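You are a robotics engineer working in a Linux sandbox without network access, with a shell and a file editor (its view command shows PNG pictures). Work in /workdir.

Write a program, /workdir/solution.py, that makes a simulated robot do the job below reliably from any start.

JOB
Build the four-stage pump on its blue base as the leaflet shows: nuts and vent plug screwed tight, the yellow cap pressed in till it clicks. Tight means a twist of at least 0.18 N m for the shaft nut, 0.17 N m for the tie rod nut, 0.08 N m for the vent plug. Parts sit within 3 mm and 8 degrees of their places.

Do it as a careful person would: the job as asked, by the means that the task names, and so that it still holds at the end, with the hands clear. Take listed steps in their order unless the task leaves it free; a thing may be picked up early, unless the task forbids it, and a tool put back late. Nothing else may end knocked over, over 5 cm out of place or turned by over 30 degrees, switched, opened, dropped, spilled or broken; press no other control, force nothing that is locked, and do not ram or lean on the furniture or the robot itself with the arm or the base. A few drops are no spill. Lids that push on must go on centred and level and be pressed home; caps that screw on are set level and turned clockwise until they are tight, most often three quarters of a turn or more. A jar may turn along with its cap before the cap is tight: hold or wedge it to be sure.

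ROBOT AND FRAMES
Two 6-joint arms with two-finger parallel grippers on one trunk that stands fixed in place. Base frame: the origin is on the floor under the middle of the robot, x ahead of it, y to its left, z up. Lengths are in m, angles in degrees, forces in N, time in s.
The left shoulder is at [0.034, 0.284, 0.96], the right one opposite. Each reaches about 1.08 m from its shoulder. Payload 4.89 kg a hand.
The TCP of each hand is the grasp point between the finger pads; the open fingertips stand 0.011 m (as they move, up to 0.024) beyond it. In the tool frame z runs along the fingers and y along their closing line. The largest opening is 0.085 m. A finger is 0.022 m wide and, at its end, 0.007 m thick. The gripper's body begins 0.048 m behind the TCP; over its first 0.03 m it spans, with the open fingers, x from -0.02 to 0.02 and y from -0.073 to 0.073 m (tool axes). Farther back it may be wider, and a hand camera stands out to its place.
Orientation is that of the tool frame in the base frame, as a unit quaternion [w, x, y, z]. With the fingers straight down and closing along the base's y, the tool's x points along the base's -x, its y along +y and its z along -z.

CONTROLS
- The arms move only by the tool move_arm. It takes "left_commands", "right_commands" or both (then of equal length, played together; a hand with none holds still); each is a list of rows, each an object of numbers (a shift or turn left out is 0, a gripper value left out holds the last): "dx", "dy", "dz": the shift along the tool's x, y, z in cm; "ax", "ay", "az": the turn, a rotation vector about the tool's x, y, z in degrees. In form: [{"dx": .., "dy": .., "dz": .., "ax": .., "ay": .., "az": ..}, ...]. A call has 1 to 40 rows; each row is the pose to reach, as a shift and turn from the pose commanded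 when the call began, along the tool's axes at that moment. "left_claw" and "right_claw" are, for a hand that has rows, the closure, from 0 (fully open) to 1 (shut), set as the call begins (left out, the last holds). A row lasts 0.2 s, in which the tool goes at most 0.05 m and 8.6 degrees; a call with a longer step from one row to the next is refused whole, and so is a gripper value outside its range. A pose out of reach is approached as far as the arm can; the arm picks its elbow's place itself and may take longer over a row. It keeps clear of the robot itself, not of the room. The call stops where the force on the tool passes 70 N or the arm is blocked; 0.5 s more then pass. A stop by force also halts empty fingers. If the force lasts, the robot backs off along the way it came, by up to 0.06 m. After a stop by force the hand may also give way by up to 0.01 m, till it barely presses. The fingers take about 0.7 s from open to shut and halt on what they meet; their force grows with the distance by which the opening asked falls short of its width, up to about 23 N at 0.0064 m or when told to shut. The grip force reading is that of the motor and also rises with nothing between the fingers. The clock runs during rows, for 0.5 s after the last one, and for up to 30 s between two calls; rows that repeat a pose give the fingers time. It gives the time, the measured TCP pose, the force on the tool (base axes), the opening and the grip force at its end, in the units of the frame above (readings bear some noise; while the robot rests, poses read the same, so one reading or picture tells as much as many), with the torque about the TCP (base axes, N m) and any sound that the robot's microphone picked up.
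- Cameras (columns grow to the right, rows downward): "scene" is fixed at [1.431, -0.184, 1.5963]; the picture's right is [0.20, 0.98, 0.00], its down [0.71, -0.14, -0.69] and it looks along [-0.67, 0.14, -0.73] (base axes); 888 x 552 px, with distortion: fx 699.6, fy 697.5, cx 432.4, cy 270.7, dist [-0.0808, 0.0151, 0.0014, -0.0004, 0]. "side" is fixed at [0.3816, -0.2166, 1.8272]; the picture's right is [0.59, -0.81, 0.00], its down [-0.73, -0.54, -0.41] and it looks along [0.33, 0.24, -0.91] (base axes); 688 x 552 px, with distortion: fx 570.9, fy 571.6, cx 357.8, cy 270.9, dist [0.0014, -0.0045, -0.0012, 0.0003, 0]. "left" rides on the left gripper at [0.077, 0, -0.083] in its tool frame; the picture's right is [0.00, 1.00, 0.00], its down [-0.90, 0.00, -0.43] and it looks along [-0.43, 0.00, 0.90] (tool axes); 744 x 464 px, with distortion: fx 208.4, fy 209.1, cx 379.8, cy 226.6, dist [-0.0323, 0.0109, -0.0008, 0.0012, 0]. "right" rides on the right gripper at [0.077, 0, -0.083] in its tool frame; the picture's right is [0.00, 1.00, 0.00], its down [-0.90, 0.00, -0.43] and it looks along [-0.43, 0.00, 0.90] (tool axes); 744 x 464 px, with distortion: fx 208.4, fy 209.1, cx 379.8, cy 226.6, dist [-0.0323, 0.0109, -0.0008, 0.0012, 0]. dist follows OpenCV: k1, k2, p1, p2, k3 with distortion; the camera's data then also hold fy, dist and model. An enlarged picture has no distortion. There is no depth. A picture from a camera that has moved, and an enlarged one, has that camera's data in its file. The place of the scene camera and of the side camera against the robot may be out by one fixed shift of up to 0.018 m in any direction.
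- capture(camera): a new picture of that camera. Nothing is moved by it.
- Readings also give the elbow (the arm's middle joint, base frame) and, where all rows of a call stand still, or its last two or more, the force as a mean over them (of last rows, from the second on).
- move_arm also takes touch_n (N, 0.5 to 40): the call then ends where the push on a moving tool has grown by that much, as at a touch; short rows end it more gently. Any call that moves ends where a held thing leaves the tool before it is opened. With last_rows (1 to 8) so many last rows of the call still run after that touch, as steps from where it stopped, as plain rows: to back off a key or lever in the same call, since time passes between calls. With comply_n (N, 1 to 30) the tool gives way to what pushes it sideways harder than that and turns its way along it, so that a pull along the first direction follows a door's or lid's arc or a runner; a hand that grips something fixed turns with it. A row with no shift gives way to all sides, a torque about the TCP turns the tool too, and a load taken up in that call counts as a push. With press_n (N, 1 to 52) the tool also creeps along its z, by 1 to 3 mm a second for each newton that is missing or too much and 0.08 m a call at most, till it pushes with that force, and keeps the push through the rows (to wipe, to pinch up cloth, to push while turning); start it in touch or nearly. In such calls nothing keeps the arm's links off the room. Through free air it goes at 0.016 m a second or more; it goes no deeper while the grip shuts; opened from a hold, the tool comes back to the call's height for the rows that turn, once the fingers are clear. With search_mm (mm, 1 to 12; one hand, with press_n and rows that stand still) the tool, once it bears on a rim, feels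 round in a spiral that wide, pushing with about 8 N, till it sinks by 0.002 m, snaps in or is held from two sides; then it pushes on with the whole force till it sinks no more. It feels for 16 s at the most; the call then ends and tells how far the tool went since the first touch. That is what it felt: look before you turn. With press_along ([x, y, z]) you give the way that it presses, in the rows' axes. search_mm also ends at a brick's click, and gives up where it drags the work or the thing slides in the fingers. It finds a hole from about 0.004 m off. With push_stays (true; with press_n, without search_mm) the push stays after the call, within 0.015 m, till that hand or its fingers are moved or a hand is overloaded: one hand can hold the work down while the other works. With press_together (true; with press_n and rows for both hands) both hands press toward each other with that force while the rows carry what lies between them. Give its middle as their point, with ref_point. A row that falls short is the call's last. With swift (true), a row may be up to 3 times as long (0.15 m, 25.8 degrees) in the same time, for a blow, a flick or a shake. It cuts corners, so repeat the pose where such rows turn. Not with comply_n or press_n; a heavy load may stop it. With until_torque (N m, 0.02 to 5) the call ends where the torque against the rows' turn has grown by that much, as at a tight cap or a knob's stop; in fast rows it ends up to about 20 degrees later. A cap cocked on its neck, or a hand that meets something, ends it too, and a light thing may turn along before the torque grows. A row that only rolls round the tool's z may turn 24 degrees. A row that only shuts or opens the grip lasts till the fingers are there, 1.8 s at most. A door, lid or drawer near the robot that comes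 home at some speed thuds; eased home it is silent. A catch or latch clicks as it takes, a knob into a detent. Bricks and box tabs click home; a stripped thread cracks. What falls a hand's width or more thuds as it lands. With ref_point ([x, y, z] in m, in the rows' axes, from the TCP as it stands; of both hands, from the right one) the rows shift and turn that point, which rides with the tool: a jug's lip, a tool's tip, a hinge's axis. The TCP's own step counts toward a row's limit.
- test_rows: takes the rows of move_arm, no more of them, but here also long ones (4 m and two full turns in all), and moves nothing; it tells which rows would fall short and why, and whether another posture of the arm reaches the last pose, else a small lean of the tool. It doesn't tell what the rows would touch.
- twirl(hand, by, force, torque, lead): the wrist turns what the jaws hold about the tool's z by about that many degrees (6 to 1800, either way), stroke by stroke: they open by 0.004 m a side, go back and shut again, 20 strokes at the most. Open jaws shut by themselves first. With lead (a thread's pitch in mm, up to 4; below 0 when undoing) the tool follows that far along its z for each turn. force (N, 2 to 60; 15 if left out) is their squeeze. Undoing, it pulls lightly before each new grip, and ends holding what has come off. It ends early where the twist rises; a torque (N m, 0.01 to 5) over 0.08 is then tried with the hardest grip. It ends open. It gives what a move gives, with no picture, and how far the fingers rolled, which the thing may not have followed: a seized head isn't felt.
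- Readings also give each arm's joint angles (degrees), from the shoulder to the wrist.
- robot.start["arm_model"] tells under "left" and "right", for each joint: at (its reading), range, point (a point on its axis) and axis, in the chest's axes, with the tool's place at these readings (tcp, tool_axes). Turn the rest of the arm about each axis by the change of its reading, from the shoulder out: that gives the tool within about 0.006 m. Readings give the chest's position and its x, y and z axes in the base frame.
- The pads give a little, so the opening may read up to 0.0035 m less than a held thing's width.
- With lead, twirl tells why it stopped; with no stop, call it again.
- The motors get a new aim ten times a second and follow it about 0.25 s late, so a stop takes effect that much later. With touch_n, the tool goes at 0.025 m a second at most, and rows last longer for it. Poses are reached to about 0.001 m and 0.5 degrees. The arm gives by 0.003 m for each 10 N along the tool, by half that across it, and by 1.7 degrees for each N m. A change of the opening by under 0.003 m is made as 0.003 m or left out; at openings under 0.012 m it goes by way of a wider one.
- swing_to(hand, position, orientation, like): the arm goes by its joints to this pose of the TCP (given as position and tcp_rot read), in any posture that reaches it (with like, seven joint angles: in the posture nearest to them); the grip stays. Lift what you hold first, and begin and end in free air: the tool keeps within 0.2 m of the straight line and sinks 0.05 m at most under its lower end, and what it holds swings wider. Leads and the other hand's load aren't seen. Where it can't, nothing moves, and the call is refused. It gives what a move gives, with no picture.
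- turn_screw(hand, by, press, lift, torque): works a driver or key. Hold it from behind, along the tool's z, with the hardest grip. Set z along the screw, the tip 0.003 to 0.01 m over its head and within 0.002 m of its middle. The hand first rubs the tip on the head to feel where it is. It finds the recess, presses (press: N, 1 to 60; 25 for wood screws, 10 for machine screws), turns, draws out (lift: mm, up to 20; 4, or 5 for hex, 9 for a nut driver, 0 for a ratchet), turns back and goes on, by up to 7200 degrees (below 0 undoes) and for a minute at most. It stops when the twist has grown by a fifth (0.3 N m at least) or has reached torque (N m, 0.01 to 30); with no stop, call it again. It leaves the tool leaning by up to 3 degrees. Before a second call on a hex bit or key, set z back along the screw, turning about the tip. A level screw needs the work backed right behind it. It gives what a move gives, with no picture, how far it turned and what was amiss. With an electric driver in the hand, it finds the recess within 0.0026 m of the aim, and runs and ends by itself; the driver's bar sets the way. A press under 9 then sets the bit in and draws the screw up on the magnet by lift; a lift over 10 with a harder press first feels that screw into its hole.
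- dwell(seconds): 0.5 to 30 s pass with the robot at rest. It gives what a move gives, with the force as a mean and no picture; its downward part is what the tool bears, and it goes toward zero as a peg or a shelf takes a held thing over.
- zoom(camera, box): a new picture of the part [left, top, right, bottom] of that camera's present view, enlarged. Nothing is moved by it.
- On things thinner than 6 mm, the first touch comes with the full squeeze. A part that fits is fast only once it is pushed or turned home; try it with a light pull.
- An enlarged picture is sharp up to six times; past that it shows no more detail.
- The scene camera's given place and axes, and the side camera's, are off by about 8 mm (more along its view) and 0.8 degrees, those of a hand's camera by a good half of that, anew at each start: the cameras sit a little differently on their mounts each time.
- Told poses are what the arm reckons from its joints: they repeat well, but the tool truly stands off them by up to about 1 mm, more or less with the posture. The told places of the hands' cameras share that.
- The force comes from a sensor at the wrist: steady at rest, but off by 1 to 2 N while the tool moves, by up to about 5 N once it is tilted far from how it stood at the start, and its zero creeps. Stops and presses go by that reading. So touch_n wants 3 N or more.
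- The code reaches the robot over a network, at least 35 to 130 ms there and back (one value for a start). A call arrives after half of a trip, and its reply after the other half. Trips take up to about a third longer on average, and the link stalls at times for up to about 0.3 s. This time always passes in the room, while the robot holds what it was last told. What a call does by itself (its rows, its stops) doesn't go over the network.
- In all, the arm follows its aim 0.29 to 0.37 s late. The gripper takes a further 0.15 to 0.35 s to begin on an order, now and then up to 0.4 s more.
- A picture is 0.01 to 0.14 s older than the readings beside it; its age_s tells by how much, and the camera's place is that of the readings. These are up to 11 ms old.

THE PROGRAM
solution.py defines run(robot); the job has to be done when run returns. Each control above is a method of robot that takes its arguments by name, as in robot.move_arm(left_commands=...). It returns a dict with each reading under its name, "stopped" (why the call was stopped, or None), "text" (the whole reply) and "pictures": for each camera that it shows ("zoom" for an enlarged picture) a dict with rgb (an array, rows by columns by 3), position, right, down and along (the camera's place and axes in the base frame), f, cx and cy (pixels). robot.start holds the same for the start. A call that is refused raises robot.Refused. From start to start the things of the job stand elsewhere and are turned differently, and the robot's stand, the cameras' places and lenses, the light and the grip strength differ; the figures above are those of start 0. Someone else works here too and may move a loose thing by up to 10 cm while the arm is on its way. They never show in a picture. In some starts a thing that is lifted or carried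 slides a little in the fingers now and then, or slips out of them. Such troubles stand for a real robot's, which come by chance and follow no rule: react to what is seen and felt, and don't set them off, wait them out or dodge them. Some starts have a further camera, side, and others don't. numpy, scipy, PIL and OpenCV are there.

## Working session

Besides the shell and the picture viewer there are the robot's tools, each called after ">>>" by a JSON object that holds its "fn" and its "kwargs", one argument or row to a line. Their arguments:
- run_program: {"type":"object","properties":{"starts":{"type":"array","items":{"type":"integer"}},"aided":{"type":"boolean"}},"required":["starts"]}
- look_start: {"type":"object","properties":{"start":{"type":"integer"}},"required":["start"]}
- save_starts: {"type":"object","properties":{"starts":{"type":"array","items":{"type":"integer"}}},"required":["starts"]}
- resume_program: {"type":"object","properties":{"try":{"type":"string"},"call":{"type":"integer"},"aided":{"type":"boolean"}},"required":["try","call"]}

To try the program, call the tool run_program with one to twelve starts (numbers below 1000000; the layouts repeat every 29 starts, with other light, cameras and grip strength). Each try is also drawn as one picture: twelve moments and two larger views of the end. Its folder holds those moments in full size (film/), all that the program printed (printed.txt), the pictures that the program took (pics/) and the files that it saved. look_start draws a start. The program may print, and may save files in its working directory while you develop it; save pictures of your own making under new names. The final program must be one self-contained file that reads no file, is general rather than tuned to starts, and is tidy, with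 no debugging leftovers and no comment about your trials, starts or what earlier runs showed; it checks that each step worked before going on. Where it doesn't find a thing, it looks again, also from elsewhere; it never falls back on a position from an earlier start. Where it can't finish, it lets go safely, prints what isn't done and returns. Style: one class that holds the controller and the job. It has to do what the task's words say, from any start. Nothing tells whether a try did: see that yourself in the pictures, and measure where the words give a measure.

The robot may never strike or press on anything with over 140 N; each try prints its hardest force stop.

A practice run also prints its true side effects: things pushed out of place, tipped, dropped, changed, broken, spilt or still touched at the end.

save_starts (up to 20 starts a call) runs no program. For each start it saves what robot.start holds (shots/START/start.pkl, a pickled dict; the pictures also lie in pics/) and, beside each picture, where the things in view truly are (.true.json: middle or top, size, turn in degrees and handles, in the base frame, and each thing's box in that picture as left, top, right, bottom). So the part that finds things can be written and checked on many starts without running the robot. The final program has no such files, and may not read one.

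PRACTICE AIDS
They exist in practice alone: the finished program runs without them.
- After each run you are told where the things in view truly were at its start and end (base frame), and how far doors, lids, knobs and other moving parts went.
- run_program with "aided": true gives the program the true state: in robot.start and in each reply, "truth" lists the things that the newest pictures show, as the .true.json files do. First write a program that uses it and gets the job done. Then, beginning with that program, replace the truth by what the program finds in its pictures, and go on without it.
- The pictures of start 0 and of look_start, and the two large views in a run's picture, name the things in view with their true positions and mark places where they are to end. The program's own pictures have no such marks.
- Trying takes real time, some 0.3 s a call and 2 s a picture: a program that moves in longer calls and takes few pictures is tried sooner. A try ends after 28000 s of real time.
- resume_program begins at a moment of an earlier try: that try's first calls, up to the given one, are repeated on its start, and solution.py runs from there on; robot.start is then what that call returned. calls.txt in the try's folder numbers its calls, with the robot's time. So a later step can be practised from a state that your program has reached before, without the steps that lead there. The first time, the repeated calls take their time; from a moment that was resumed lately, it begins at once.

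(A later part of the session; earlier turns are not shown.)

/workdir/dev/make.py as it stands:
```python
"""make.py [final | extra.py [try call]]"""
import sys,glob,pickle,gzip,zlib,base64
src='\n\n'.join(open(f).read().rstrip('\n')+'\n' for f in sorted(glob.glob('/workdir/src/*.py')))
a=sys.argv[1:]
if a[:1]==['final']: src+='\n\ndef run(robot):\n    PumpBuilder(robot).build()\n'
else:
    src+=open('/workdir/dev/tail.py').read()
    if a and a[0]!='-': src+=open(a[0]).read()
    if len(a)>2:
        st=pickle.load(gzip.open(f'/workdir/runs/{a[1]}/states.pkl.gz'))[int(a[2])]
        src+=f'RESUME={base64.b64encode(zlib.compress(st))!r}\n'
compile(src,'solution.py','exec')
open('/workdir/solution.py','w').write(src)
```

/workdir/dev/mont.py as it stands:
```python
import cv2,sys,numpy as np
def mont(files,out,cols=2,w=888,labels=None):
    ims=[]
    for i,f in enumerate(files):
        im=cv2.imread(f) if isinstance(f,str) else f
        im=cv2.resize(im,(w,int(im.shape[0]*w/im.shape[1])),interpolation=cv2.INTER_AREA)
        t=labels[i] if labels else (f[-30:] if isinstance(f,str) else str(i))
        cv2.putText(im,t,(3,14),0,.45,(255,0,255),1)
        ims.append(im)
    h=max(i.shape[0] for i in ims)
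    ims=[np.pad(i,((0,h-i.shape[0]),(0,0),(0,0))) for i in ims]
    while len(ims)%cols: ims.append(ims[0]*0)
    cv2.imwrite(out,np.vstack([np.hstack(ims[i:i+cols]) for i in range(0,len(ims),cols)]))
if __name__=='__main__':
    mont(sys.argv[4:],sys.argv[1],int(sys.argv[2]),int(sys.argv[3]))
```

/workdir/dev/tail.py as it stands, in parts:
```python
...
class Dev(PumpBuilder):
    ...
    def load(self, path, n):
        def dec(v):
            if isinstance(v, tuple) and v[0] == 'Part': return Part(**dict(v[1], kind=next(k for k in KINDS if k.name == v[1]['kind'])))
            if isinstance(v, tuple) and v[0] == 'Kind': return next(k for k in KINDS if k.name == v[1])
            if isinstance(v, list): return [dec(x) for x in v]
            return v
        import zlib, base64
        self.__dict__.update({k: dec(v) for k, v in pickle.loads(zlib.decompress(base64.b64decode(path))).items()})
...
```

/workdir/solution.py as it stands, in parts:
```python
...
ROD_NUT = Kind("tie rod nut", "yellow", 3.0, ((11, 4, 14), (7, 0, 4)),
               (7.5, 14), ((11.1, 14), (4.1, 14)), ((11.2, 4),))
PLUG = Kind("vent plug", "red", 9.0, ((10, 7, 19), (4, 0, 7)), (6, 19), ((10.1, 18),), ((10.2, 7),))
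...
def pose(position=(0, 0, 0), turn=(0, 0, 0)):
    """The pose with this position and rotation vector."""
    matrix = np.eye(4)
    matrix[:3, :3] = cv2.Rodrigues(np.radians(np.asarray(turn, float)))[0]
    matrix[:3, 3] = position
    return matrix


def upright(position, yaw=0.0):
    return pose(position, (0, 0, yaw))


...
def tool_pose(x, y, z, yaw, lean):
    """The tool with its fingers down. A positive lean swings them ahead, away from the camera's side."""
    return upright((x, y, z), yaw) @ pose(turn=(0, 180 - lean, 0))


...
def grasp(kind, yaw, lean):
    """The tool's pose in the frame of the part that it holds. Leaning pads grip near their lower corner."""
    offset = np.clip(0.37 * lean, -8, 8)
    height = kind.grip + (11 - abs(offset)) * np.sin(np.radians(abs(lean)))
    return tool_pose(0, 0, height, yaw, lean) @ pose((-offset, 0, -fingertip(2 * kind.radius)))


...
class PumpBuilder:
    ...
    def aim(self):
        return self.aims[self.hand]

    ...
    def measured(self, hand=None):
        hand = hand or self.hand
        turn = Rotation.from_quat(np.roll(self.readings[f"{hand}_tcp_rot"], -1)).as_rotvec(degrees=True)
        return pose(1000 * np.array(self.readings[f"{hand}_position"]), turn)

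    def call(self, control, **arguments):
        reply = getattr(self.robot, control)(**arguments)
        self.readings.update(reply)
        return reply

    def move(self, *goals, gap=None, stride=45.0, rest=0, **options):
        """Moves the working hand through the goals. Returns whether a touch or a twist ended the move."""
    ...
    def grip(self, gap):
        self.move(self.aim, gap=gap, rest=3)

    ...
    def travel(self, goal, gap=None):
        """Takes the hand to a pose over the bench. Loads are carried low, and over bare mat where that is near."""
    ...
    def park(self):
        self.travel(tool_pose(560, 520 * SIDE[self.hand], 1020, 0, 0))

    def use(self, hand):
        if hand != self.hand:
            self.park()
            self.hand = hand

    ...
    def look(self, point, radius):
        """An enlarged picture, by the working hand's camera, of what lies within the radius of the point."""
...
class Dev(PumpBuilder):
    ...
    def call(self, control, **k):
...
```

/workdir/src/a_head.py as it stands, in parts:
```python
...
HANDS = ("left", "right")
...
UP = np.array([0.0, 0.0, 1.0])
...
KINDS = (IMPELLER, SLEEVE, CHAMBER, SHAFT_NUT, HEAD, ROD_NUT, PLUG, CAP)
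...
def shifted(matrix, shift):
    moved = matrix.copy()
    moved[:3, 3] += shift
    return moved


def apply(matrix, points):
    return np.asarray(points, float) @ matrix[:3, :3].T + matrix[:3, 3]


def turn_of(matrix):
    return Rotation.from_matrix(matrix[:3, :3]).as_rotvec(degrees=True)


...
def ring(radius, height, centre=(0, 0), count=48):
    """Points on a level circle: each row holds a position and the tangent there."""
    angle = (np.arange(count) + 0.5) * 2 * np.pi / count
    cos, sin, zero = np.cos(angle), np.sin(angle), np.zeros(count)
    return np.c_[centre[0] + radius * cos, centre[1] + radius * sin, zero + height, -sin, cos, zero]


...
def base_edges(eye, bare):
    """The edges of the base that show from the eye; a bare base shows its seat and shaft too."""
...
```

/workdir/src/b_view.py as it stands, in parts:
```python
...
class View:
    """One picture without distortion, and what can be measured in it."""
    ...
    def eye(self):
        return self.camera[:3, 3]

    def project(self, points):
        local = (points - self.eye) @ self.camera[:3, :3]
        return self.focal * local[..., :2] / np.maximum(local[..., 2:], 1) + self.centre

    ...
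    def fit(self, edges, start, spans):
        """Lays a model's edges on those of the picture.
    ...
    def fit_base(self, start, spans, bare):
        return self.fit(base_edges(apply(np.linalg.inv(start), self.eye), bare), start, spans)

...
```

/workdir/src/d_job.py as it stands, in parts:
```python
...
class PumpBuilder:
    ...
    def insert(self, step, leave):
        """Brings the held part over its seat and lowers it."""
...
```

```bash
cd /workdir/runs/008_start4 && ls | head -20; grep -E "^(CAL|LOOSE)" log.txt; grep -E "^(STEP|HELD|SEAT|FOOT|HITCH)" log.txt | cut -c1-90 | awk '/^STEP/{printf "\n"}{printf "%s | ",$0}' | sed 's/  */ /g' | cut -c1-330
```

```text
calls.txt
film
film.png
log.txt
pics
printed.txt
solution.py
states.pkl.gz
views.pkl
CAL left [-3.32  2.49 -8.05 -0.48 -0.12  0.61] bench 739.28 base [835.79  99.71 739.28   0.     0.    -0.31]
CAL right [ 0.96  0.74 -4.43 -0.01  0.52  0.53] bench 740.38 base [836.19  99.47 740.38   0.     0.    -0.5 ]
LOOSE [('cap', 912.0, -67.0, np.float64(0.94)), ('chamber', 809.0, -90.0, 1.0), ('chamber', 692.0, 31.0, 1.0), ('chamber', 704.0, -346.0, 1.0), ('chamber', 908.0, -237.0, 1.0), ('impeller', 724.0, 212.0, 0.96), ('impeller', 682.0, 321.0, 0.98), ('impeller', 788.0, 338.0, 0.96), ('impeller', 886.0, 341.0, 0.95), ('shaft nut', 678.0, 382.0, np.float64(1.0)), ('sleeve', 750.0, 534.0, 0.88), ('sleeve', 1298.0, 492.0, 0.45), ('sleeve', 742.0, 405.0, 0.97), ('sleeve', 635.0, 428.0, 0.99), ('sleeve', 847.0, 480.0, 0.5), ('sleeve', 721.0, 502.0, 0.47), ('sleeve', 679.0, 134.0, 0.97), ('sleeve', 730.0, -511.0, 0.51), ('sleeve', 858.0, -487.0, 0.52), ('sleeve', 861.0, -111.0, 0.51), ('sleeve', 731.0, -89.0, 0.49), ('tie rod nut', 652.0, 234.0, np.float64(1.0)), ('tie rod nut', 889.0, 224.0, np.float64(1.0)),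 ('vent plug', 1042.0, -173.0, 1.0)]

STEP 0 impeller at call 56 | HITCH 0 impeller call 61 it is no longer where it was | 
STEP 0 impeller at call 61 | HELD [-0.33 -0.11 23.12] [0.2 0.24 0. ] 0.93 | HELD [-0.33 -0.11 23.12] [ 0.65 0.21 -0.65] 0.9 | FOOT 72.5 seat 41.5 entry 144.0 | SEAT [ 0. 0. -2.55] 0.75 | SEAT [-0.45 0.57 0. ] 0.83 | SEAT [-0.62 0.69 0.86] 0.83 | 
STEP 1 sleeve at call 76 | HELD [-0.4 0.07 25.82] [-0.15 0. 0. ] 0.93 | HELD [-0.4 0.07 25.82] [-0.36 0.01 0.32] 0.94 | FOOT 69.7 seat 52.5 entry 144.0 | SEAT [ 0. 0. -3.38] 0.37 | SEAT [-0.7 1.08 0. ] 0.69 | SEAT [-0.9 0.9 0.91] 0.71 | 
STEP 2 chamber at call 91 | HELD [ 0.11 0.12 28.12] [-0.28 0.23 -0. ] 0.93 | HELD [ 0.11 0.12 28.12] [-0.59 0.25 0.4 ] 0.93 | FOOT 67.5 seat 38.0 entry 144.0 | SEAT [0. 0. 2.8] 0.33 | SEAT [-0.75 0.93 0. ] 0.89 | SEAT [-0.74 0.94 -0.03] 0.89 | 
STEP 3 impeller at call 106 | HELD [-0.11 0.36 22.62] [-0.51 -0.4 -0. ] 0.91 | HELD [-0.11 0.36 22.62] [-0.05 -0.42 -0.59] 0.9 | FOOT 127.7 seat 63.5 entry 144.0 | SEAT [0. 0. 5.59] 0.41 | SEAT [-0.32 0.93 0. ] 0.85 | SEAT [-0.42 0.83 0.45] 0.85 | 
STEP 4 sleeve at call 120 | HELD [-0.46 0.05 25.62] [-0.31 -0.25 0. ] 0.91 | HELD [-0.46 0.05 25.62] [-0.34 -0.25 0.03] 0.91 | FOOT 127.6 seat 74.5 entry 144.0 | SEAT [ 0. 0. -1.64] 0.5 | SEAT [0.13 0.69 0. ] 0.72 | SEAT [-0.01 0.84 0.67] 0.7 | 
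STEP 5 chamber at call 134 | HELD [ 0.01 0.2 28.42] [-0.19 -0.1 0. ] 0.93 | HELD [ 0.01 0.2 28.42] [-0.22 -0.1 0.05] 0.94 | FOOT 67.2 seat 60.0 entry 144.0 | SEAT [ 0. 0. -6.35] 0.39 | SEAT [-1.01 0.98 0. ] 0.9 | SEAT [-0.89 1.1 -0.53] 0.9 | 
STEP 6 impeller at call 149 | HELD [-0.25 0.04 22.72] [ 0.28 -0.32 -0. ] 0.96 | HELD [-0.25 0.04 22.72] [ 0.67 -0.35 -0.57] 0.96 | FOOT 127.9 seat 85.5 entry 144.0 | SEAT [0. 0. 2.63] 0.44 | SEAT [-0.41 0.93 0. ] 0.88 | SEAT [-0.55 0.73 0.68] 0.88 | 
STEP 7 sleeve at call 163 | HELD [-0.39 0.41 25.42] [ 0.48 -0.38 0. ] 0.9 | HELD [-0.39 0.41 25.42] [ 0.34 -0.38 0.21] 0.93 | FOOT 96.6 seat 96.5 entry 144.0 | SEAT [ 0. 0. -2.42] 0.83 | SEAT [-0.45 0.75 0. ] 0.78 | SEAT [-0.48 0.79 0.15] 0.78 | 
STEP 8 chamber at call 178 | HELD [ 5.26 -0.05 29.45] [ 0.61 0.03 -0.11] 0.97 | HELD [ 5.26 -0.05 29.45] [0.27 0.03 0.36] 0.99 | FOOT 82.2 seat 82.0 entry 144.0 | SEAT [ 0. 0. -0.06] 0.79 | SEAT [-0.33 0.09 0. ] 0.94 | SEAT [-0.34 0.09 0.01] 0.95 | 
STEP 9 impeller at call 195 | HELD [ 1.12 -0.34 22.99] [-0.26 0.64 0.01] 0.92 | HELD [ 1.12 -0.34 22.99] [ 0.63 0.59 -1.04] 0.88 | FOOT 128.0 seat 107.5 entry 144.0 | SEAT [0. 0. 4.56] 0.46 | SEAT [-0.64 1.53 0. ] 0.89 | SEAT [-0.8 1.37 0.53] 0.89 | 
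STEP 10 sleeve at call 211 | HELD [ 0.11 0.35 25.72] [-0.25 -0.1 -0. ] 0.9 | HELD [ 0.11 0.35 25.72] [-0.34 -0.1 0.13] 0.88 | FOOT 127.3 seat 118.5 entry 144.0 | SEAT [ 0. 0. -3.4] 0.81 | SEAT [-0.75 1.16 0. ] 0.87 | SEAT [-0.85 1.27 0.36] 0.87 | 
STEP 11 chamber at call 227 | HELD [ 5.87 0.06 29.14] [ 0.63 0.25 -0.11] 0.99 | HELD [ 5.87 0.06 29.14] [0.46 0.25 0.12] 0.99 | FOOT 103.9 seat 104.0 entry 144.0 | SEAT [ 0. 0. -0.38] 0.94 | SEAT [-0.2 -0.26 0. ] 0.94 | SEAT [-0.3 -0.42 0.3 ] 0.94 | 
STEP 12 shaft nut at call 245 | HELD [-0.78 0.32 29.62] [-0.01 -0.56 -0. ] 0.0 | HELD [-0.78 0.32 29.62] [-0.56 -0.53 0.75] 0.0 | FOOT 137.0 seat 129.5 entry 144.0 | SEAT [ 0. 0. -1.96] 0.0 | SEAT [-0.57 0.83 0. ] 0.0 | SEAT [-0.75 0.9 0.39] 0.0 | 
STEP 13 discharge head at call 270 | HELD [ 0.62 0.93 29.31] [ 0.29 -0.05 -0. ] 0.6 | HELD [ 0.62 0.93 29.31] [-0.58 0.04 0.85] 0.61 | FOOT 149.2 seat 126.0 entry 152.0 | SEAT [0. 0. 1.41] 0.4 | SEAT [-0.35 0.92 0. ] 0.55 | SEAT [-0.76 1.15 -0.46] 0.55 | 
STEP 14 tie rod nut at call 302 | HELD [-0.18 0.4 27.32] [-0.33 -0.33 -0. ] 0.0 | HELD [-0.18 0.4 27.32] [-0.69 -0.32 0.52] 0.0 | FOOT 171.5 seat 156.0 entry 174.0 | SEAT [ 0. 0. -0.04] 0.97 | SEAT [-0.16 -0.08 0. ] 1.0 | SEAT [-0.65 0.48 1.35] 1.0 | 
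STEP 15 tie rod nut at call 324 | HELD [ 0.07 -0. 27.12] [ 0.1 0.3 -0. ] 0.0 | HELD [ 0.07 -0. 27.12] [-0.63 0.33 1.05] 0.0 | FOOT 162.0 seat 156.0 entry 174.0 | SEAT [0. 0. 0.47] 0.73 | SEAT [-0.37 0.47 0. ] 1.0 | SEAT [-0.2 1.02 -1.06] 1.0 | 
STEP 16 vent plug at call 350 | 
STEP 16 vent plug at call 363 | HELD [ 0.09 0.01 33.92] [-0.12 0.33 -0. ] 0.9 | HELD [ 0.09 0.01 33.92] [-1.36 0.51 1.94] 0.9 | FOOT 166.0 seat 159.0 entry 166.0 | SEAT [0. 0. 3.14] 0.48 | SEAT [-1.53 -1.08 0. ] 0.99 | SEAT [-1.55 -1.57 -0.81] 0.99 | 
STEP 17 cap at call 386 | HELD [ 6.87 0.22 32.84] [ 0.08 -0.18 -0.02] 0.93 | HELD [ 6.87 0.22 32.84] [ 0.34 -0.16 -0.44] 0.94 | FOOT 164.0 seat 158.0 entry 164.0 | SEAT [0. 0. 0.62] 0.61 | SEAT [ 0.17 -0.69 0. ] 0.83 | SEAT [-1.97 -0.87 2.59] 0.96 | 
```

```bash
cd /workdir/runs/008_start4 && sed -n '/^STEP 12/,$p' log.txt | grep -E "twirl|insert move|STEP" | sed 's/  */ /g' | cut -c1-420
```

```text
STEP 12 shaft nut at call 245
 255 t511.8 insert move_arm l 20 {} [834.6 99.9 923.2 -0.46 0. ] F[0.2, -0.9, -0.6] T[0.11, 0.02, -0.03] gap 25.7
 256 t512.9 insert move_arm l 1 {} [835.1 99.3 923.3 -0.46 0. ] F[0.2, -0.9, -0.7] T[0.12, 0.01, -0.04] gap 25.7
 258 t514.1 insert move_arm l 1 {} [835.4 99.2 918.1 -0.46 0.12] F[0.1, -0.8, -0.4] T[0.11, 0.0, -0.04] gap 25.7
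 259 t515.9 insert move_arm l 6 {'touch_n': 5} [835. 100.4 905.9 -0.34 -0.12] F[0.7, -0.6, 1.0] T[0.1, 0.04, -0.04] gap 25.1 stopped in row 6 (left hand): the force on the tool changed by as much as was asked; the commanded pose now lies on the row's line, as far along as the tool got
 261 t546.3 finish twirl l 0 {'hand': 'left', 'by': 360, 'lead': 1.25, 'torque': 0.23} [835.4 100.4 905.4 -0. -0.23] F[-0.2, -0.5, -0.1] T[0.08, -0.05, -0.04] gap 38.3 fingers rolled: 360.0 strokes: 4
 263 t612.9 finish twirl l 0 {'hand': 'left', 'by': 1800, 'lead': 1.25, 'torque': 0.23} [ 835.1 100.4 902.2 -159.72 -0.38] F[0.2, -1.5, -0.2] T[0.21, 0.02, -0.02] gap 38.3 fingers rolled: 1060.0 strokes: 7
 265 t684.7 finish twirl l 0 {'hand': 'left', 'by': 1800, 'lead': 1.25, 'torque': 0.23} [835.2 100.5 899.9 -24.6 -0.51] F[0.1, -0.8, -0.2] T[0.12, 0.01, -0.03] gap 38.3 fingers rolled: 740.0 strokes: 7 stopped: the twist at the wrist rose to the torque asked for
STEP 13 discharge head at call 270
 294 t750.1 insert move_arm l 20 {} [837. 99.4 942.5 50.93 0.15] F[0.0, -1.5, -3.6] T[0.21, -0.01, -0.01] gap 59.7
 295 t751.1 insert move_arm l 1 {} [837.4 99.6 930.5 50.93 0. ] F[0.4, -1.3, -3.3] T[0.19, 0.07, -0.02] gap 59.7
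 297 t752.3 insert move_arm l 1 {} [837.4 99.5 925.4 50.93 0. ] F[0.5, -1.1, -3.2] T[0.15, 0.07, -0.01] gap 59.7
 298 t753.9 insert move_arm l 9 {'touch_n': 5} [836.2 99.8 917.8 51.08 0.15] F[-1.6, -0.6, -4.3] T[0.18, 0.03, 0.06] gap 59.7 stopped in row 5 (left hand): the force on the tool changed by as much as was asked; the commanded pose now lies on the row's line, as far along as the tool got
STEP 14 tie rod nut at call 302
 310 t774.0 insert move_arm l 18 {} [835.5 146. 951. -0. 0.11] F[0.2, -1.0, -0.4] T[0.13, 0.03, -0.02] gap 21.9
 312 t775.3 insert move_arm l 1 {} [835.4 146.1 945.7 -0.46 0.12] F[0.4, -1.3, 0.3] T[0.18, 0.05, -0.02] gap 21.9
 313 t777.0 insert move_arm l 7 {'touch_n': 5} [835.7 146.6 938.1 -0.46 0.23] F[0.2, -1.2, -0.4] T[0.16, 0.03, -0.03] gap 21.9 stopped in row 5 (left hand): the force on the tool changed by as much as was asked; the commanded pose now lies on the row's line, as far along as the tool got
 315 t818.5 finish twirl l 0 {'hand': 'left', 'by': 360, 'lead': 1.0, 'torque': 0.22} [835.5 147.3 935.6 0.23 0. ] F[0.0, -1.3, 0.6] T[0.18, 0.01, -0.02] gap 33.5 fingers rolled: 360.0 strokes: 4
 317 t885.4 finish twirl l 0 {'hand': 'left', 'by': 1800, 'lead': 1.0, 'torque': 0.22} [ 835.3 147.5 932.9 -159.38 -0.06] F[-0.4, -0.9, 0.6] T[0.12, -0.04, -0.02] gap 33.5 fingers rolled: 1060.0 strokes: 7
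 319 t912.4 finish twirl l 0 {'hand': 'left', 'by': 1800, 'lead': 1.0, 'torque': 0.22} [835.6 147.4 936.6 -51.44 -0.41] F[-0.4, -1.0, 1.0] T[0.13, -0.04, -0.02] gap 0.0 fingers rolled: 61.0 strokes: 2 stopped: the grip shut on nothing
STEP 15 tie rod nut at call 324
 332 t929.7 insert move_arm l 15 {} [835.6 52.4 950.9 -0.46 -0.12] F[-0.1, -0.8, 0.3] T[0.11, 0.0, -0.01] gap 21.9
 334 t930.9 insert move_arm l 1 {} [835.6 52.4 945.6 -0.34 -0.11] F[-0.1, -1.0, 0.8] T[0.13, 0.0, -0.02] gap 21.9
 335 t932.9 insert move_arm l 6 {'touch_n': 5} [835.7 53.3 928.4 -0.46 -0.12] F[-0.5, -0.4, 1.0] T[0.15, -0.05, -0.03] gap 21.9 stopped in row 6 (left hand): the force on the tool changed by as much as was asked; the commanded pose now lies on the row's line, as far along as the tool got
 337 t962.7 finish twirl l 0 {'hand': 'left', 'by': 360, 'lead': 1.0, 'torque': 0.22} [835. 53.4 927.2 -0.34 0.46] F[-0.2, -0.7, 0.5] T[0.1, -0.03, -0.01] gap 34.0 fingers rolled: 360.0 strokes: 4
 339 t1028.2 finish twirl l 0 {'hand': 'left', 'by': 1800, 'lead': 1.0, 'torque': 0.22} [ 835. 53.7 925.6 -169.79 -0.03] F[0.1, -0.6, 0.6] T[0.07, 0.01, -0.01] gap 33.5 fingers rolled: 1070.0 strokes: 7
 341 t1092.8 finish twirl l 0 {'hand': 'left', 'by': 1800, 'lead': 1.0, 'torque': 0.22} [ 835.1 53.5 923.1 -169.56 0.35] F[-0.1, -0.8, 0.5] T[0.1, -0.02, -0.01] gap 32.4 fingers rolled: 900.0 strokes: 6
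 343 t1155.9 finish twirl l 0 {'hand': 'left', 'by': 1800, 'lead': 1.0, 'torque': 0.22} [ 835.6 53.6 922.7 -138.78 0.24] F[0.0, -0.8, 0.3] T[0.1, 0.02, 0.0] gap 32.4 fingers rolled: 495.0 strokes: 6
 345 t1229.8 finish twirl l 0 {'hand': 'left', 'by': 1800, 'lead': 1.0, 'torque': 0.22} [835.5 53.4 922.4 70.46 -0.31] F[0.3, -1.3, 0.8] T[0.18, 0.06, 0.0] gap 32.7 fingers rolled: 485.0 strokes: 8 stopped: the twist at the wrist rose to the torque asked for
STEP 16 vent plug at call 350
STEP 16 vent plug at call 363
 374 t1292.8 insert move_arm l 16 {} [818.6 99.3 949.7 -0.57 0. ] F[0.1, -1.1, 0.4] T[0.15, 0.03, 0.0] gap 19.7
 376 t1294.0 insert move_arm l 1 {} [818.7 99.5 943.9 -0.69 -0.11] F[0.2, -1.0, 0.5] T[0.14, 0.05, 0.01] gap 19.7
 377 t1295.5 insert move_arm l 4 {'touch_n': 5} [817.9 99.4 939.2 -0.23 -0.11] F[-0.6, -1.2, 1.5] T[0.15, 0.06, 0.0] gap 19.7 stopped in row 4 (left hand): the force on the tool changed by as much as was asked; the commanded pose now lies on the row's line, as far along as the tool got
 379 t1324.7 finish twirl l 0 {'hand': 'left', 'by': 360, 'lead': 1.0, 'torque': 0.1} [816.9 99. 939.1 -0.11 0.23] F[0.1, -1.0, 0.5] T[0.15, 0.05, -0.01] gap 29.7 fingers rolled: 360.0 strokes: 4
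 381 t1388.1 finish twirl l 0 {'hand': 'left', 'by': 1800, 'lead': 1.0, 'torque': 0.1} [816.3 99.8 934.9 -96. 0.24] F[-0.3, -0.9, 0.4] T[0.12, -0.02, 0.0] gap 29.7 fingers rolled: 823.0 strokes: 7 stopped: the twist at the wrist rose to the torque asked for
STEP 17 cap at call 386
 397 t1417.5 insert move_arm r 14 {} [850.6 99. 948.6 9.05 13.73] F[-0.1, 0.1, -0.6] T[0.02, 0.0, 0.05] gap 24.0
 399 t1418.8 insert move_arm r 1 {} [850.6 98.7 942.9 9.56 13.93] F[-0.4, 0.8, -0.3] T[-0.09, -0.02, 0.02] gap 24.0
 400 t1420.4 insert move_arm r 4 {'touch_n': 5} [850.1 98.7 937.9 9.58 13.94] F[-0.5, 0.7, -0.2] T[-0.09, 0.06, 0.03] gap 24.0 stopped in row 4 (right hand): the force on the tool changed by as much as was asked; the commanded pose now lies on the row's line, as far along as the tool got
```

```bash
cd /workdir/runs/008_start4 && ls pics | tail -8; cat > /workdir/dev/pv.py <<'E'
"""helpers to look at a run's views"""
import sys,pickle,glob,json,time,os
sys.path.insert(0,'/workdir/dev')
exec('\n'.join(open(f).read() for f in sorted(glob.glob('/workdir/src/*.py'))))
from mont import mont
np.set_printoptions(precision=2,suppress=True,linewidth=200)
KIND={k.name:k for k in KINDS}
def P6(M): return np.r_[M[:3,3],turn_of(M)]
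def views(run):
    L=pickle.load(open(f'/workdir/runs/{run}/views.pkl','rb'));fs=sorted(glob.glob(f'/workdir/runs/{run}/pics/*zoom*.png'))
    for l in L:
        j=f'/workdir/runs/{run}/v{l["n"]:03d}.jpg'
        l['file']=j if os.path.exists(j) else fs[l['k']-1] if l['k']<=len(fs) else None
    return {l['n']:l for l in L}
def V(l):
    return View(dict(l,rgb=cv2.imread(l['file'])[...,::-1]),l['mount'])
def draw(l,v,pts,im=None,col=(0,0,255)):
    im=cv2.imread(l['file']) if im is None else im
    for p in v.project(pts): cv2.circle(im,(int(round(p[0]*8)),int(round(p[1]*8))),8,col,-1,cv2.LINE_AA,3)
    return im
if __name__=='__main__':
    L=views(sys.argv[1]);ns=[int(a) for a in sys.argv[4:]]
    mont([L[n]['file'] for n in ns],'/tmp/m.png',int(sys.argv[2]),int(sys.argv[3]),[f"{n} {L[n]['who']}" for n in ns])
E
cd /workdir; python3 - <<'E'
import sys;sys.path.insert(0,'dev')
from pv import *
L=views('008_start4');print(len(L),[(n,l['who']) for n,l in L.items() if l['who'] in('scene','measure_base') or n>370]); print(L[max(L)]['file'])
E
```

```text
450_zoom.json
450_zoom.png
452_zoom.json
452_zoom.png
457_zoom.json
457_zoom.png
458_zoom.json
458_zoom.png
126 [(38, 'measure_base'), (41, 'measure_base'), (53, 'measure_base'), (56, 'measure_base'), (260, 'scene'), (262, 'scene'), (264, 'scene'), (266, 'scene'), (270, 'scene'), (302, 'scene'), (314, 'scene'), (316, 'scene'), (318, 'scene'), (320, 'scene'), (324, 'scene'), (336, 'scene'), (338, 'scene'), (340, 'scene'), (342, 'scene'), (344, 'scene'), (346, 'scene'), (350, 'scene'), (373, 'inspect_held'), (375, 'check_held'), (378, 'scene'), (380, 'scene'), (382, 'scene'), (385, 'verify'), (386, 'scene'), (392, 'pick'), (396, 'inspect_held'), (398, 'check_held'), (403, 'verify'), (404, 'scene')]
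/workdir/runs/008_start4/pics/458_zoom.png
```

```bash
cd /workdir; ls runs/008_start4/pics/*zoom.png | wc -l; sed -n '259,266p' runs/008_start4/calls.txt | cut -c1-150; tail -2 runs/008_start4/calls.txt | cut -c1-100; python3 dev/pv.py 008_start4 3 500 260 266 302 346 378 382 385 403 404; python3 - <<'E'
import sys;sys.path.insert(0,'dev')
from pv import *
L=views('008_start4');ims=[]
for n in (38,41,53,56):
    l=L[n];v=V(l);b=shifted(l['base'],(l['bench']-l['base'][2,3])*UP)
    f,s=v.fit_base(b,(4,4,0,0,0,2),True);print(n,l['hand'],P6(f),s)
    for nm,e in (('seat',ring(26.7,39,count=96)),('shaft',ring(3.8,143,count=32)),('rod+',ring(2.8,173,(0,47),32)),('rod-',ring(2.8,173,(0,-47),32))):
        g,s=v.fit(e,f,(2,2,0,0,0,0));print('   ',nm,g[:2,3],s)
    ims.append(draw(l,v,apply(f,base_edges(apply(np.linalg.inv(f),v.eye),True)[:,:3])))
mont(ims,'/tmp/m2.png',2,744)
E
```

```text
126
259 515.9 s move_arm
260 516.1 s zoom
261 546.3 s twirl
262 546.5 s zoom
263 612.9 s twirl
264 613.0 s zoom
265 684.7 s twirl
266 684.9 s zoom
405 1428.9 s move_arm
406 1432.6 s move_arm
38 right [836.01 100.76 740.38   0.     0.    -0.98] 0.5125
    seat [834.94 100.89] 0.5416666666666666
    shaft [835.52 100.32] 0.5625
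    rod+ [834.24 100.13] 0.6875
    rod- [835.64  99.82] 0.8125
41 right [836.37  98.18 740.38   0.     0.    -0.02] 0.5
    seat [836.21  99.44] 0.4895833333333333
    shaft [834.72  99.76] 0.8125
    rod+ [834.62  98.84] 0.46875
    rod- [834.2   97.28] 0.15625
53 left [836.02 100.41 739.28   0.     0.     0.07] 0.6625
    seat [836.13 100.87] 0.5208333333333334
    shaft [834.94 100.13] 0.75
    rod+ [834.46 101.02] 0.40625
    rod- [834.94 100.5 ] 0.8125
56 left [835.57  99.01 739.28   0.     0.    -0.69] 0.4625
    seat [836.17 100.28] 0.4583333333333333
    shaft [834.54  99.62] 0.59375
    rod+ [836.62 100.86] 0.28125
    rod- [836.96  99.34] 0.1875
```

View /tmp/m.png

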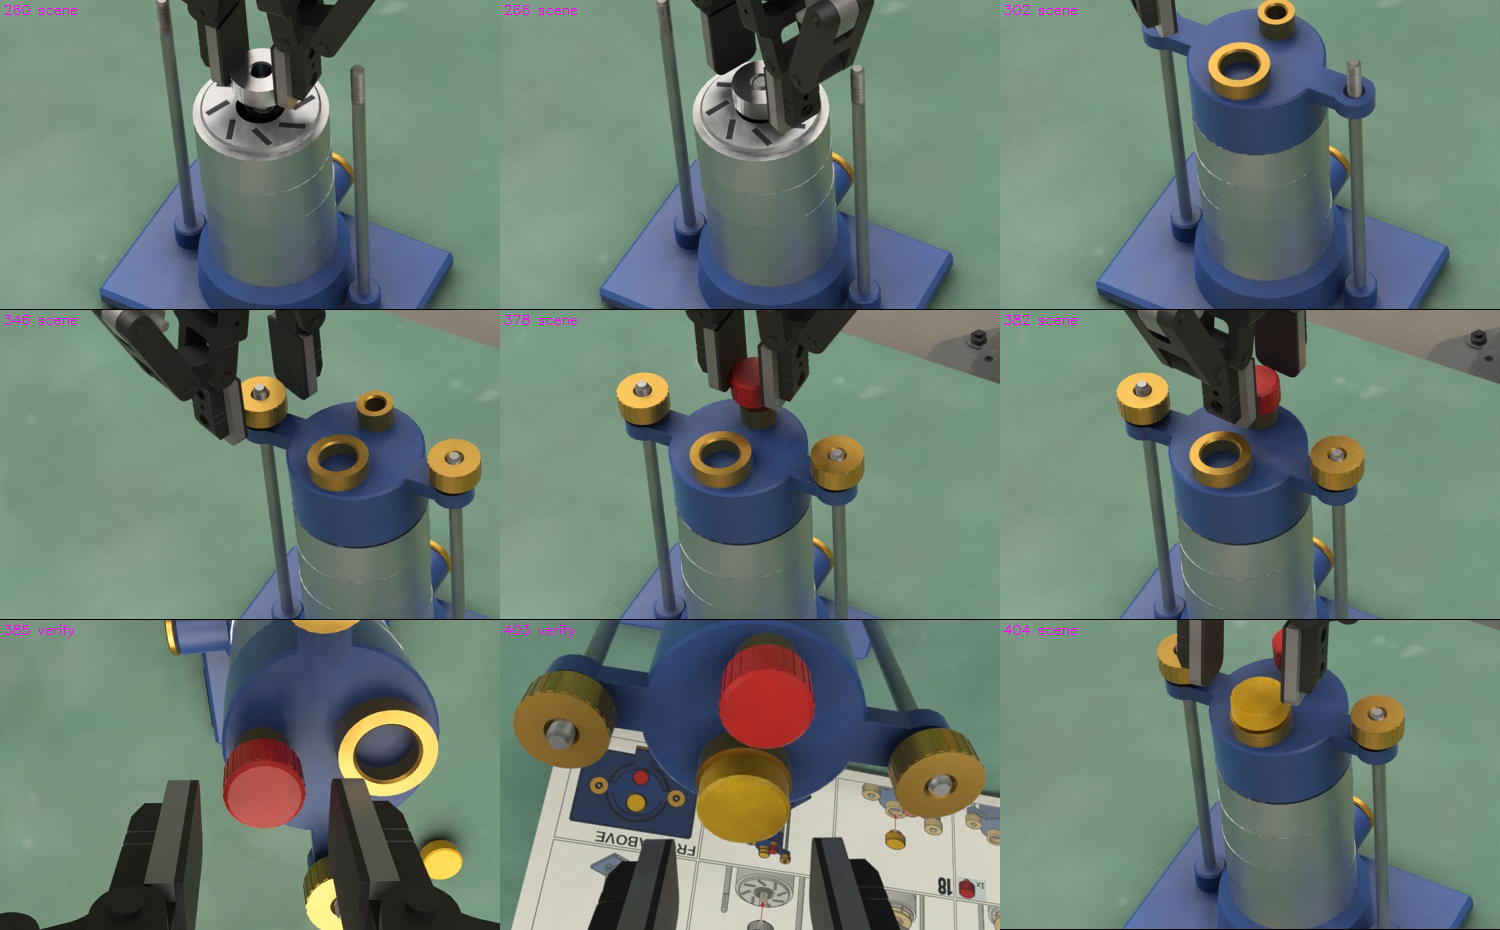

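View /tmp/m2.png

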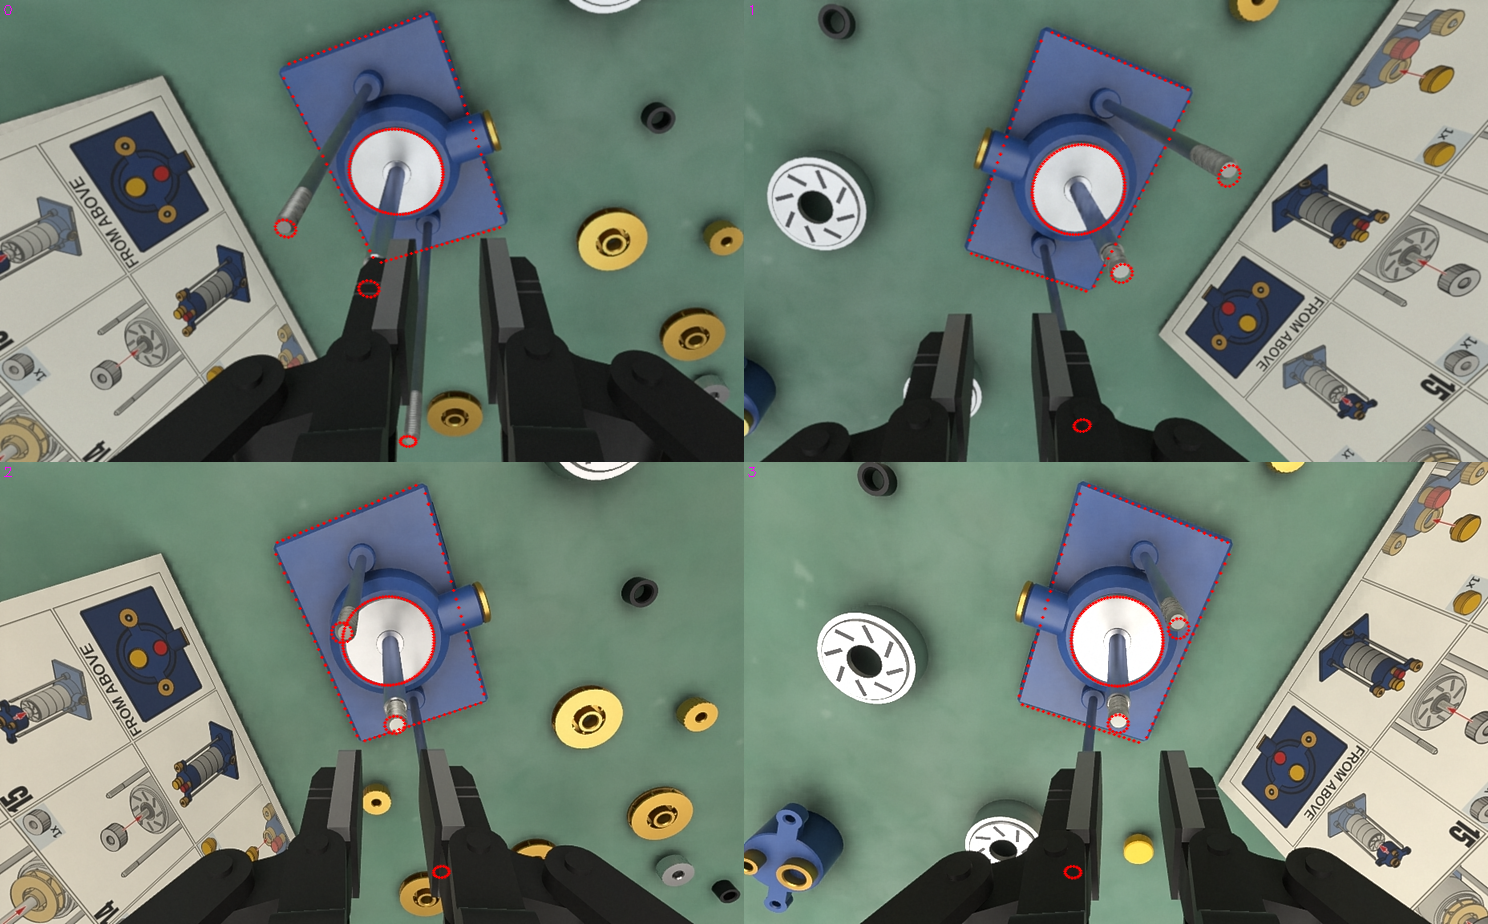

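```bash
cd /workdir; python3 - <<'E'
import sys;sys.path.insert(0,'dev')
from pv import *
L=views('008_start4')
for h in HANDS:
    A=np.array([P6(np.linalg.inv(l['tool'])@View(dict(l,rgb=np.zeros((4,4,3))),np.eye(4)).told) for l in L.values() if l['hand']==h and l['who']!='scene'])
    print(h,len(A),A.mean(0),A.std(0))
print(L[53]['position'],L[53]['right'],L[53]['f'],L[53]['cx'])
E
cat runs/008_start4/pics/450_zoom.json; sed -n '/^STEP 3 /,/^STEP 5 /p' runs/008_start4/log.txt | sed 's/  */ /g' | cut -c1-150
```

```text
left 77 [ 76.32  -0.31 -83.38 -19.98 -19.98  88.35] [0.19 0.2  0.18 0.05 0.04 0.05]
right 26 [ 77.31  -0.45 -82.97 -19.98 -19.97  88.35] [0.16 0.19 0.19 0.05 0.06 0.05]
[0.81 0.03 1.02] [-0.94  0.34 -0.  ] 449.3 377.2
{"position": [0.8166, -0.0678, 0.8356], "right": [-0.0018, 1.0, -0.0051], "down": [0.77, 0.0046, 0.638], "along": [0.6381, -0.0027, -0.77], "f": 1086.7, "cx": 369.0, "cy": 29.2, "age_s": 0.021}STEP 3 impeller at call 106
PLAN left impeller [723.91 212.51 739.28 0. 0. 0. ] 0.96 take [723.91 212.51 761.96 -0. 0. ] leave [835.79 99.71 829.46 39.69 0. ]
 107 t239.5 pick move_arm l 10 {} [723.4 212.7 811.9 0.23 -0.11] F[0.3, -0.7, 0.7] T[0.11, 0.03, -0.03] gap 68.3
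 108 t241.2 pick move_arm l 4 {'left_claw': 0.28} [723.3 212.8 811.8 0.23 -0.11] F[0.5, -0.5, 0.6] T[0.08, 0.06, -0.02] gap 61.6
 109 pick zoom
 110 t242.5 pick move_arm l 1 {} [723.6 212.7 781.3 0.23 -0.11] F[0.0, -0.5, 0.3] T[0.07, 0.0, -0.01] gap 61.6
 111 t244.2 pick move_arm l 1 {'touch_n': 8} [723.9 212.5 761.9 0.23 -0.11] F[0.2, -0.3, 0.6] T[0.03, 0.01, -0.02] gap 61.6
 112 t246.5 pick move_arm l 4 {'left_claw': 1.0} [723.9 212.5 761.9 0. -0.11] F[0.0, -0.3, 0.5] T[0.04, -0.01, -0.02] gap 45.9
 113 inspect_held zoom
 114 t250.5 insert move_arm l 14 {} [834.7 98.9 915.4 39.52 0.12] F[-0.2, -0.2, -0.5] T[0.01, -0.03, -0.03] gap 45.9
 115 check_held zoom
HELD [-0.11 0.36 22.62] [-0.51 -0.4 -0. ] 0.91
HELD [-0.11 0.36 22.62] [-0.05 -0.42 -0.59] 0.9
 116 t251.8 insert move_arm l 1 {} [835.9 99.1 910.5 39.52 0.03] F[0.0, -0.5, -0.2] T[0.06, -0.01, -0.03] gap 45.9
 117 t254.1 insert move_arm l 20 {'touch_n': 5} [835.4 100.1 889.6 39.52 0.15] F[-2.0, 1.7, -0.1] T[0.15, 0.1, -0.03] gap 45.9 stopped in row 8 (left 
FOOT 127.7 seat 63.5 entry 144.0
 118 t255.7 release move_arm l 4 {'left_claw': 0.35} [835.9 99.1 890.5 39.52 0.15] F[0.5, -0.5, 0.4] T[0.07, 0.06, -0.03] gap 55.6
 119 t257.4 finish move_arm l 4 {} [835.9 99. 949.2 39.52 0.15] F[0.0, -0.7, -0.3] T[0.1, -0.01, -0.02] gap 55.6
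 120 verify zoom
SEAT [0. 0. 5.59] 0.41
SEAT [-0.32 0.93 0. ] 0.85
SEAT [-0.42 0.83 0.45] 0.85
 cpu 1.4
STEP 4 sleeve at call 120
PLAN left sleeve [679. 134.62 739.28 0. 0. 0. ] 0.99 take [679. 134.62 764.91 -0. 0. ] leave [835.79 99.71 839.41 -50.31 0. ]
 121 t260.8 pick move_arm l 10 {} [678.7 134. 815.1 0.11 0.34] F[0.3, -1.0, 0.3] T[0.15, 0.03, -0.02] gap 55.6
 122 t262.4 pick move_arm l 4 {'left_claw': 0.64} [678.7 133.9 815.1 0.23 0.34] F[0.3, -0.9, 0.2] T[0.12, 0.04, -0.02] gap 31.6
 123 pick zoom
 124 t263.8 pick move_arm l 1 {} [679.4 134.2 784.1 0.23 -0.34] F[0.4, -0.8, 0.5] T[0.11, 0.05, -0.03] gap 31.6
 125 t265.4 pick move_arm l 1 {'touch_n': 8} [678.7 134.6 765. 0.23 -0.34] F[0.3, -0.6, 0.1] T[0.07, 0.03, -0.02] gap 31.6
 126 t267.0 pick move_arm l 4 {'left_claw': 1.0} [678.5 134.8 764.9 -0.23 0.12] F[0.2, -0.6, 0.5] T[0.06, 0.03, -0.03] gap 16.7
 127 inspect_held zoom
 128 t270.9 insert move_arm l 13 {} [835.3 99.5 918.4 -50.16 -0.05] F[0.3, -0.9, 0.1] T[0.12, 0.03, -0.03] gap 16.7
 129 check_held zoom
HELD [-0.46 0.05 25.62] [-0.31 -0.25 0. ] 0.91
HELD [-0.46 0.05 25.62] [-0.34 -0.25 0.03] 0.91
 130 t272.1 insert move_arm l 1 {} [836.3 99.9 913.9 -50.57 -0.15] F[0.0, -0.7, 0.1] T[0.09, -0.01, -0.01] gap 16.7
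 131 t274.4 insert move_arm l 19 {'touch_n': 5} [835.5 100.2 892.5 -50.57 -0.15] F[0.4, -0.7, -0.4] T[0.1, 0.05, -0.02] gap 16.7 stopped in row 8 (lef
FOOT 127.6 seat 74.5 entry 144.0
 132 t276.2 release move_arm l 4 {'left_claw': 0.71} [835.5 100.2 892.7 -50.57 -0.15] F[0.3, -0.7, 0.1] T[0.11, 0.03, -0.02] gap 24.8
 133 t277.9 finish move_arm l 4 {} [835.4 100.1 949.7 -50.57 -0.15] F[-0.1, -0.9, -0.1] T[0.12, -0.03, -0.02] gap 24.8
 134 verify zoom
SEAT [ 0. 0. -1.64] 0.5
SEAT [0.13 0.69 0. ] 0.72
SEAT [-0.01 0.84 0.67] 0.7
 cpu 0.9
STEP 5 chamber at call 134
```

```bash
cd /workdir; ls -la --time-style=full-iso runs/008_start4/{solution.py,log.txt} solution.py; ls -la --time-style=full-iso runs/008_start4/pics | sed -n '4p;$p'; cat > dev/x2.py <<'E'
class Job(Dev):
    def curve(self,kind,xy,foot,n,step):
        t=upright((*xy,self.bench+foot))@grasp(kind,60,0)
        self.travel(shifted(t,25*UP),2*kind.radius+10); self.move(t,touch_n=5); self.grip(0)
        out=[]
        for i in range(n):
            o=self.call('dwell',seconds=.5); out.append(o['left_wrist_torque'][2])
            self.move(self.aim@pose(turn=(0,0,step)))
            if 'heard' in self.readings['text']: out.append(self.readings['text'].split('heard')[1][:30])
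        print(kind.name,out)
        self.grip(2*kind.radius+10); self.move(shifted(self.aim,30*UP))
    def build(self):
        self.use('left')
        self.curve(ROD_NUT,(835.3,53.5),156,14,8)
        self.curve(PLUG,(816.3,99.8),161,16,8)
        t=upright((850.3,100.2,self.bench+179))@tool_pose(0,0,24.2,0,0)
        self.travel(shifted(t,8*UP),0); self.grip(0); self.look(t[:3,3]-40*UP,35)
        self.move(shifted(t,-8*UP),touch_n=3,stride=2)
        for f in (5,10,15,20,30,40,50):
            self.move(self.aim,press_n=f,rest=7); print(f,(self.measured()[2,3]-self.bench-24.2).round(1),self.readings['left_force'],[l for l in self.readings['text'].split('\n') if not l.startswith(('left','right','chest','t:'))])
        self.move(shifted(t,8*UP)); self.look(t[:3,3]-40*UP,35)
        self.move(shifted(t,8*UP)@pose(turn=(0,0,90)),gap=60); self.look(t[:3,3]-40*UP,35)
        self.move(shifted(t,8*UP)@pose(turn=(0,0,-90)),gap=60); self.look(t[:3,3]-40*UP,35)
        self.park()
E
python3 dev/make.py dev/x2.py 008_start4 404
```

```text
-rw-r--r-- 1 agent agent 51718 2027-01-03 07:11:54.115311323 +0000 runs/008_start4/log.txt
-rw-r--r-- 1 agent agent 51613 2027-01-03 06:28:27.606575010 +0000 runs/008_start4/solution.py
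-rw-r--r-- 1 agent agent 51613 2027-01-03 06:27:51.032296922 +0000 solution.py
-rw-r--r-- 1 agent agent    272 1970-01-01 00:00:00.000000000 +0000 000_left.json
-rw-r--r-- 1 agent agent 623608 1970-01-01 00:00:00.000000000 +0000 458_zoom.png
```

>>> {"fn": "resume_program", "kwargs": {
  "try": "008_start4",
  "call": 404
}}

```text
start 4: the program ran to its end; ended at 1530 s after 75 calls; force stops 0; side effects: none; picture: runs/009_start4/film.png
truly, at the start (base frame, m): stage impeller middle [0.788, 0.337, 0.745], turned 126.0 degrees; stage sleeve middle [0.75, 0.535, 0.745], turned 144.0 degrees; stage chamber middle [0.692, 0.031, 0.752], turned -46.0 degrees; stage impeller middle [0.682, 0.32, 0.745], turned -178.0 degrees; stage sleeve middle [0.742, 0.405, 0.745], turned 129.0 degrees; stage chamber middle [0.704, -0.346, 0.752], turned 49.0 degrees; stage impeller middle [0.724, 0.212, 0.745], turned 79.0 degrees; stage sleeve middle [0.679, 0.134, 0.745], turned 145.0 degrees; stage chamber middle [0.809, -0.09, 0.752], turned -112.0 degrees; stage impeller middle [0.886, 0.34, 0.745], turned 30.0 degrees; stage sleeve middle [0.636, 0.428, 0.745], turned 4.0 degrees; stage chamber middle [0.908, -0.237, 0.752], turned -120.0 degrees; discharge head middle [0.652, -0.155, 0.76], turned -94.0 degrees; shaft nut middle [0.678, 0.382, 0.747], turned 160.0 degrees; tie rod nut middle [0.652, 0.234, 0.747], turned -86.0 degrees; tie rod nut middle [0.89, 0.224, 0.747], turned 156.0 degrees
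truly, at the end (base frame, m): stage impeller middle [0.835, 0.1, 0.787], turned 80.0 degrees; stage sleeve middle [0.835, 0.1, 0.864], turned 97.0 degrees; stage chamber middle [0.836, 0.1, 0.813], turned -5.0 degrees; stage impeller middle [0.835, 0.1, 0.831], turned -121.0 degrees; stage sleeve middle [0.835, 0.099, 0.798], turned 169.0 degrees; stage chamber middle [0.836, 0.1, 0.835], turned 109.0 degrees; stage impeller middle [0.835, 0.1, 0.809], turned 126.0 degrees; stage sleeve middle [0.835, 0.1, 0.82], turned 99.0 degrees; stage chamber middle [0.835, 0.1, 0.79], turned -72.0 degrees; stage impeller middle [0.835, 0.1, 0.853], turned 74.0 degrees; stage sleeve middle [0.835, 0.1, 0.842], turned -42.0 degrees; stage chamber middle [0.836, 0.1, 0.857], turned -59.0 degrees; discharge head middle [0.835, 0.099, 0.887], turned -90.0 degrees; shaft nut middle [0.835, 0.1, 0.877], turned 146.0 degrees; tie rod nut middle [0.835, 0.147, 0.905], turned -114.0 degrees; tie rod nut middle [0.835, 0.053, 0.902], turned 1.0 degrees
tie rod nut [0.0, 0.11, 0.1, 0.09, -0.02, 0.08, 0.1, 0.08, 0.0, 0.12, 0.12, 0.07, -0.01, 0.08]
vent plug [0.01, 0.16, 0.08, 0.17, 0.11, 0.08, 0.16, 0.12, 0.11, 0.13, 0.06, 0.11, 0.15, 0.1, 0.14, 0.15]
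Traceback (most recent call last):
  File "solution.py", line 1017, in run
    d.build()
    ~~~~~~~^^
  File "solution.py", line 1041, in build
    self.travel(shifted(t,8*UP),0); self.grip(0); self.look(t[:3,3]-40*UP,35)
                                                  ~~~~~~~~~^^^^^^^^^^^^^^^^^^
  File "solution.py", line 631, in look
    lens = self.robot.start["pictures"][self.hand]
           ~~~~~~~~~~~~~~~~~~~~~~~~~~~~^^^^^^^^^^^
KeyError: 'left'
fitted 18 calls 479 t 1530.3 cpu 2
```

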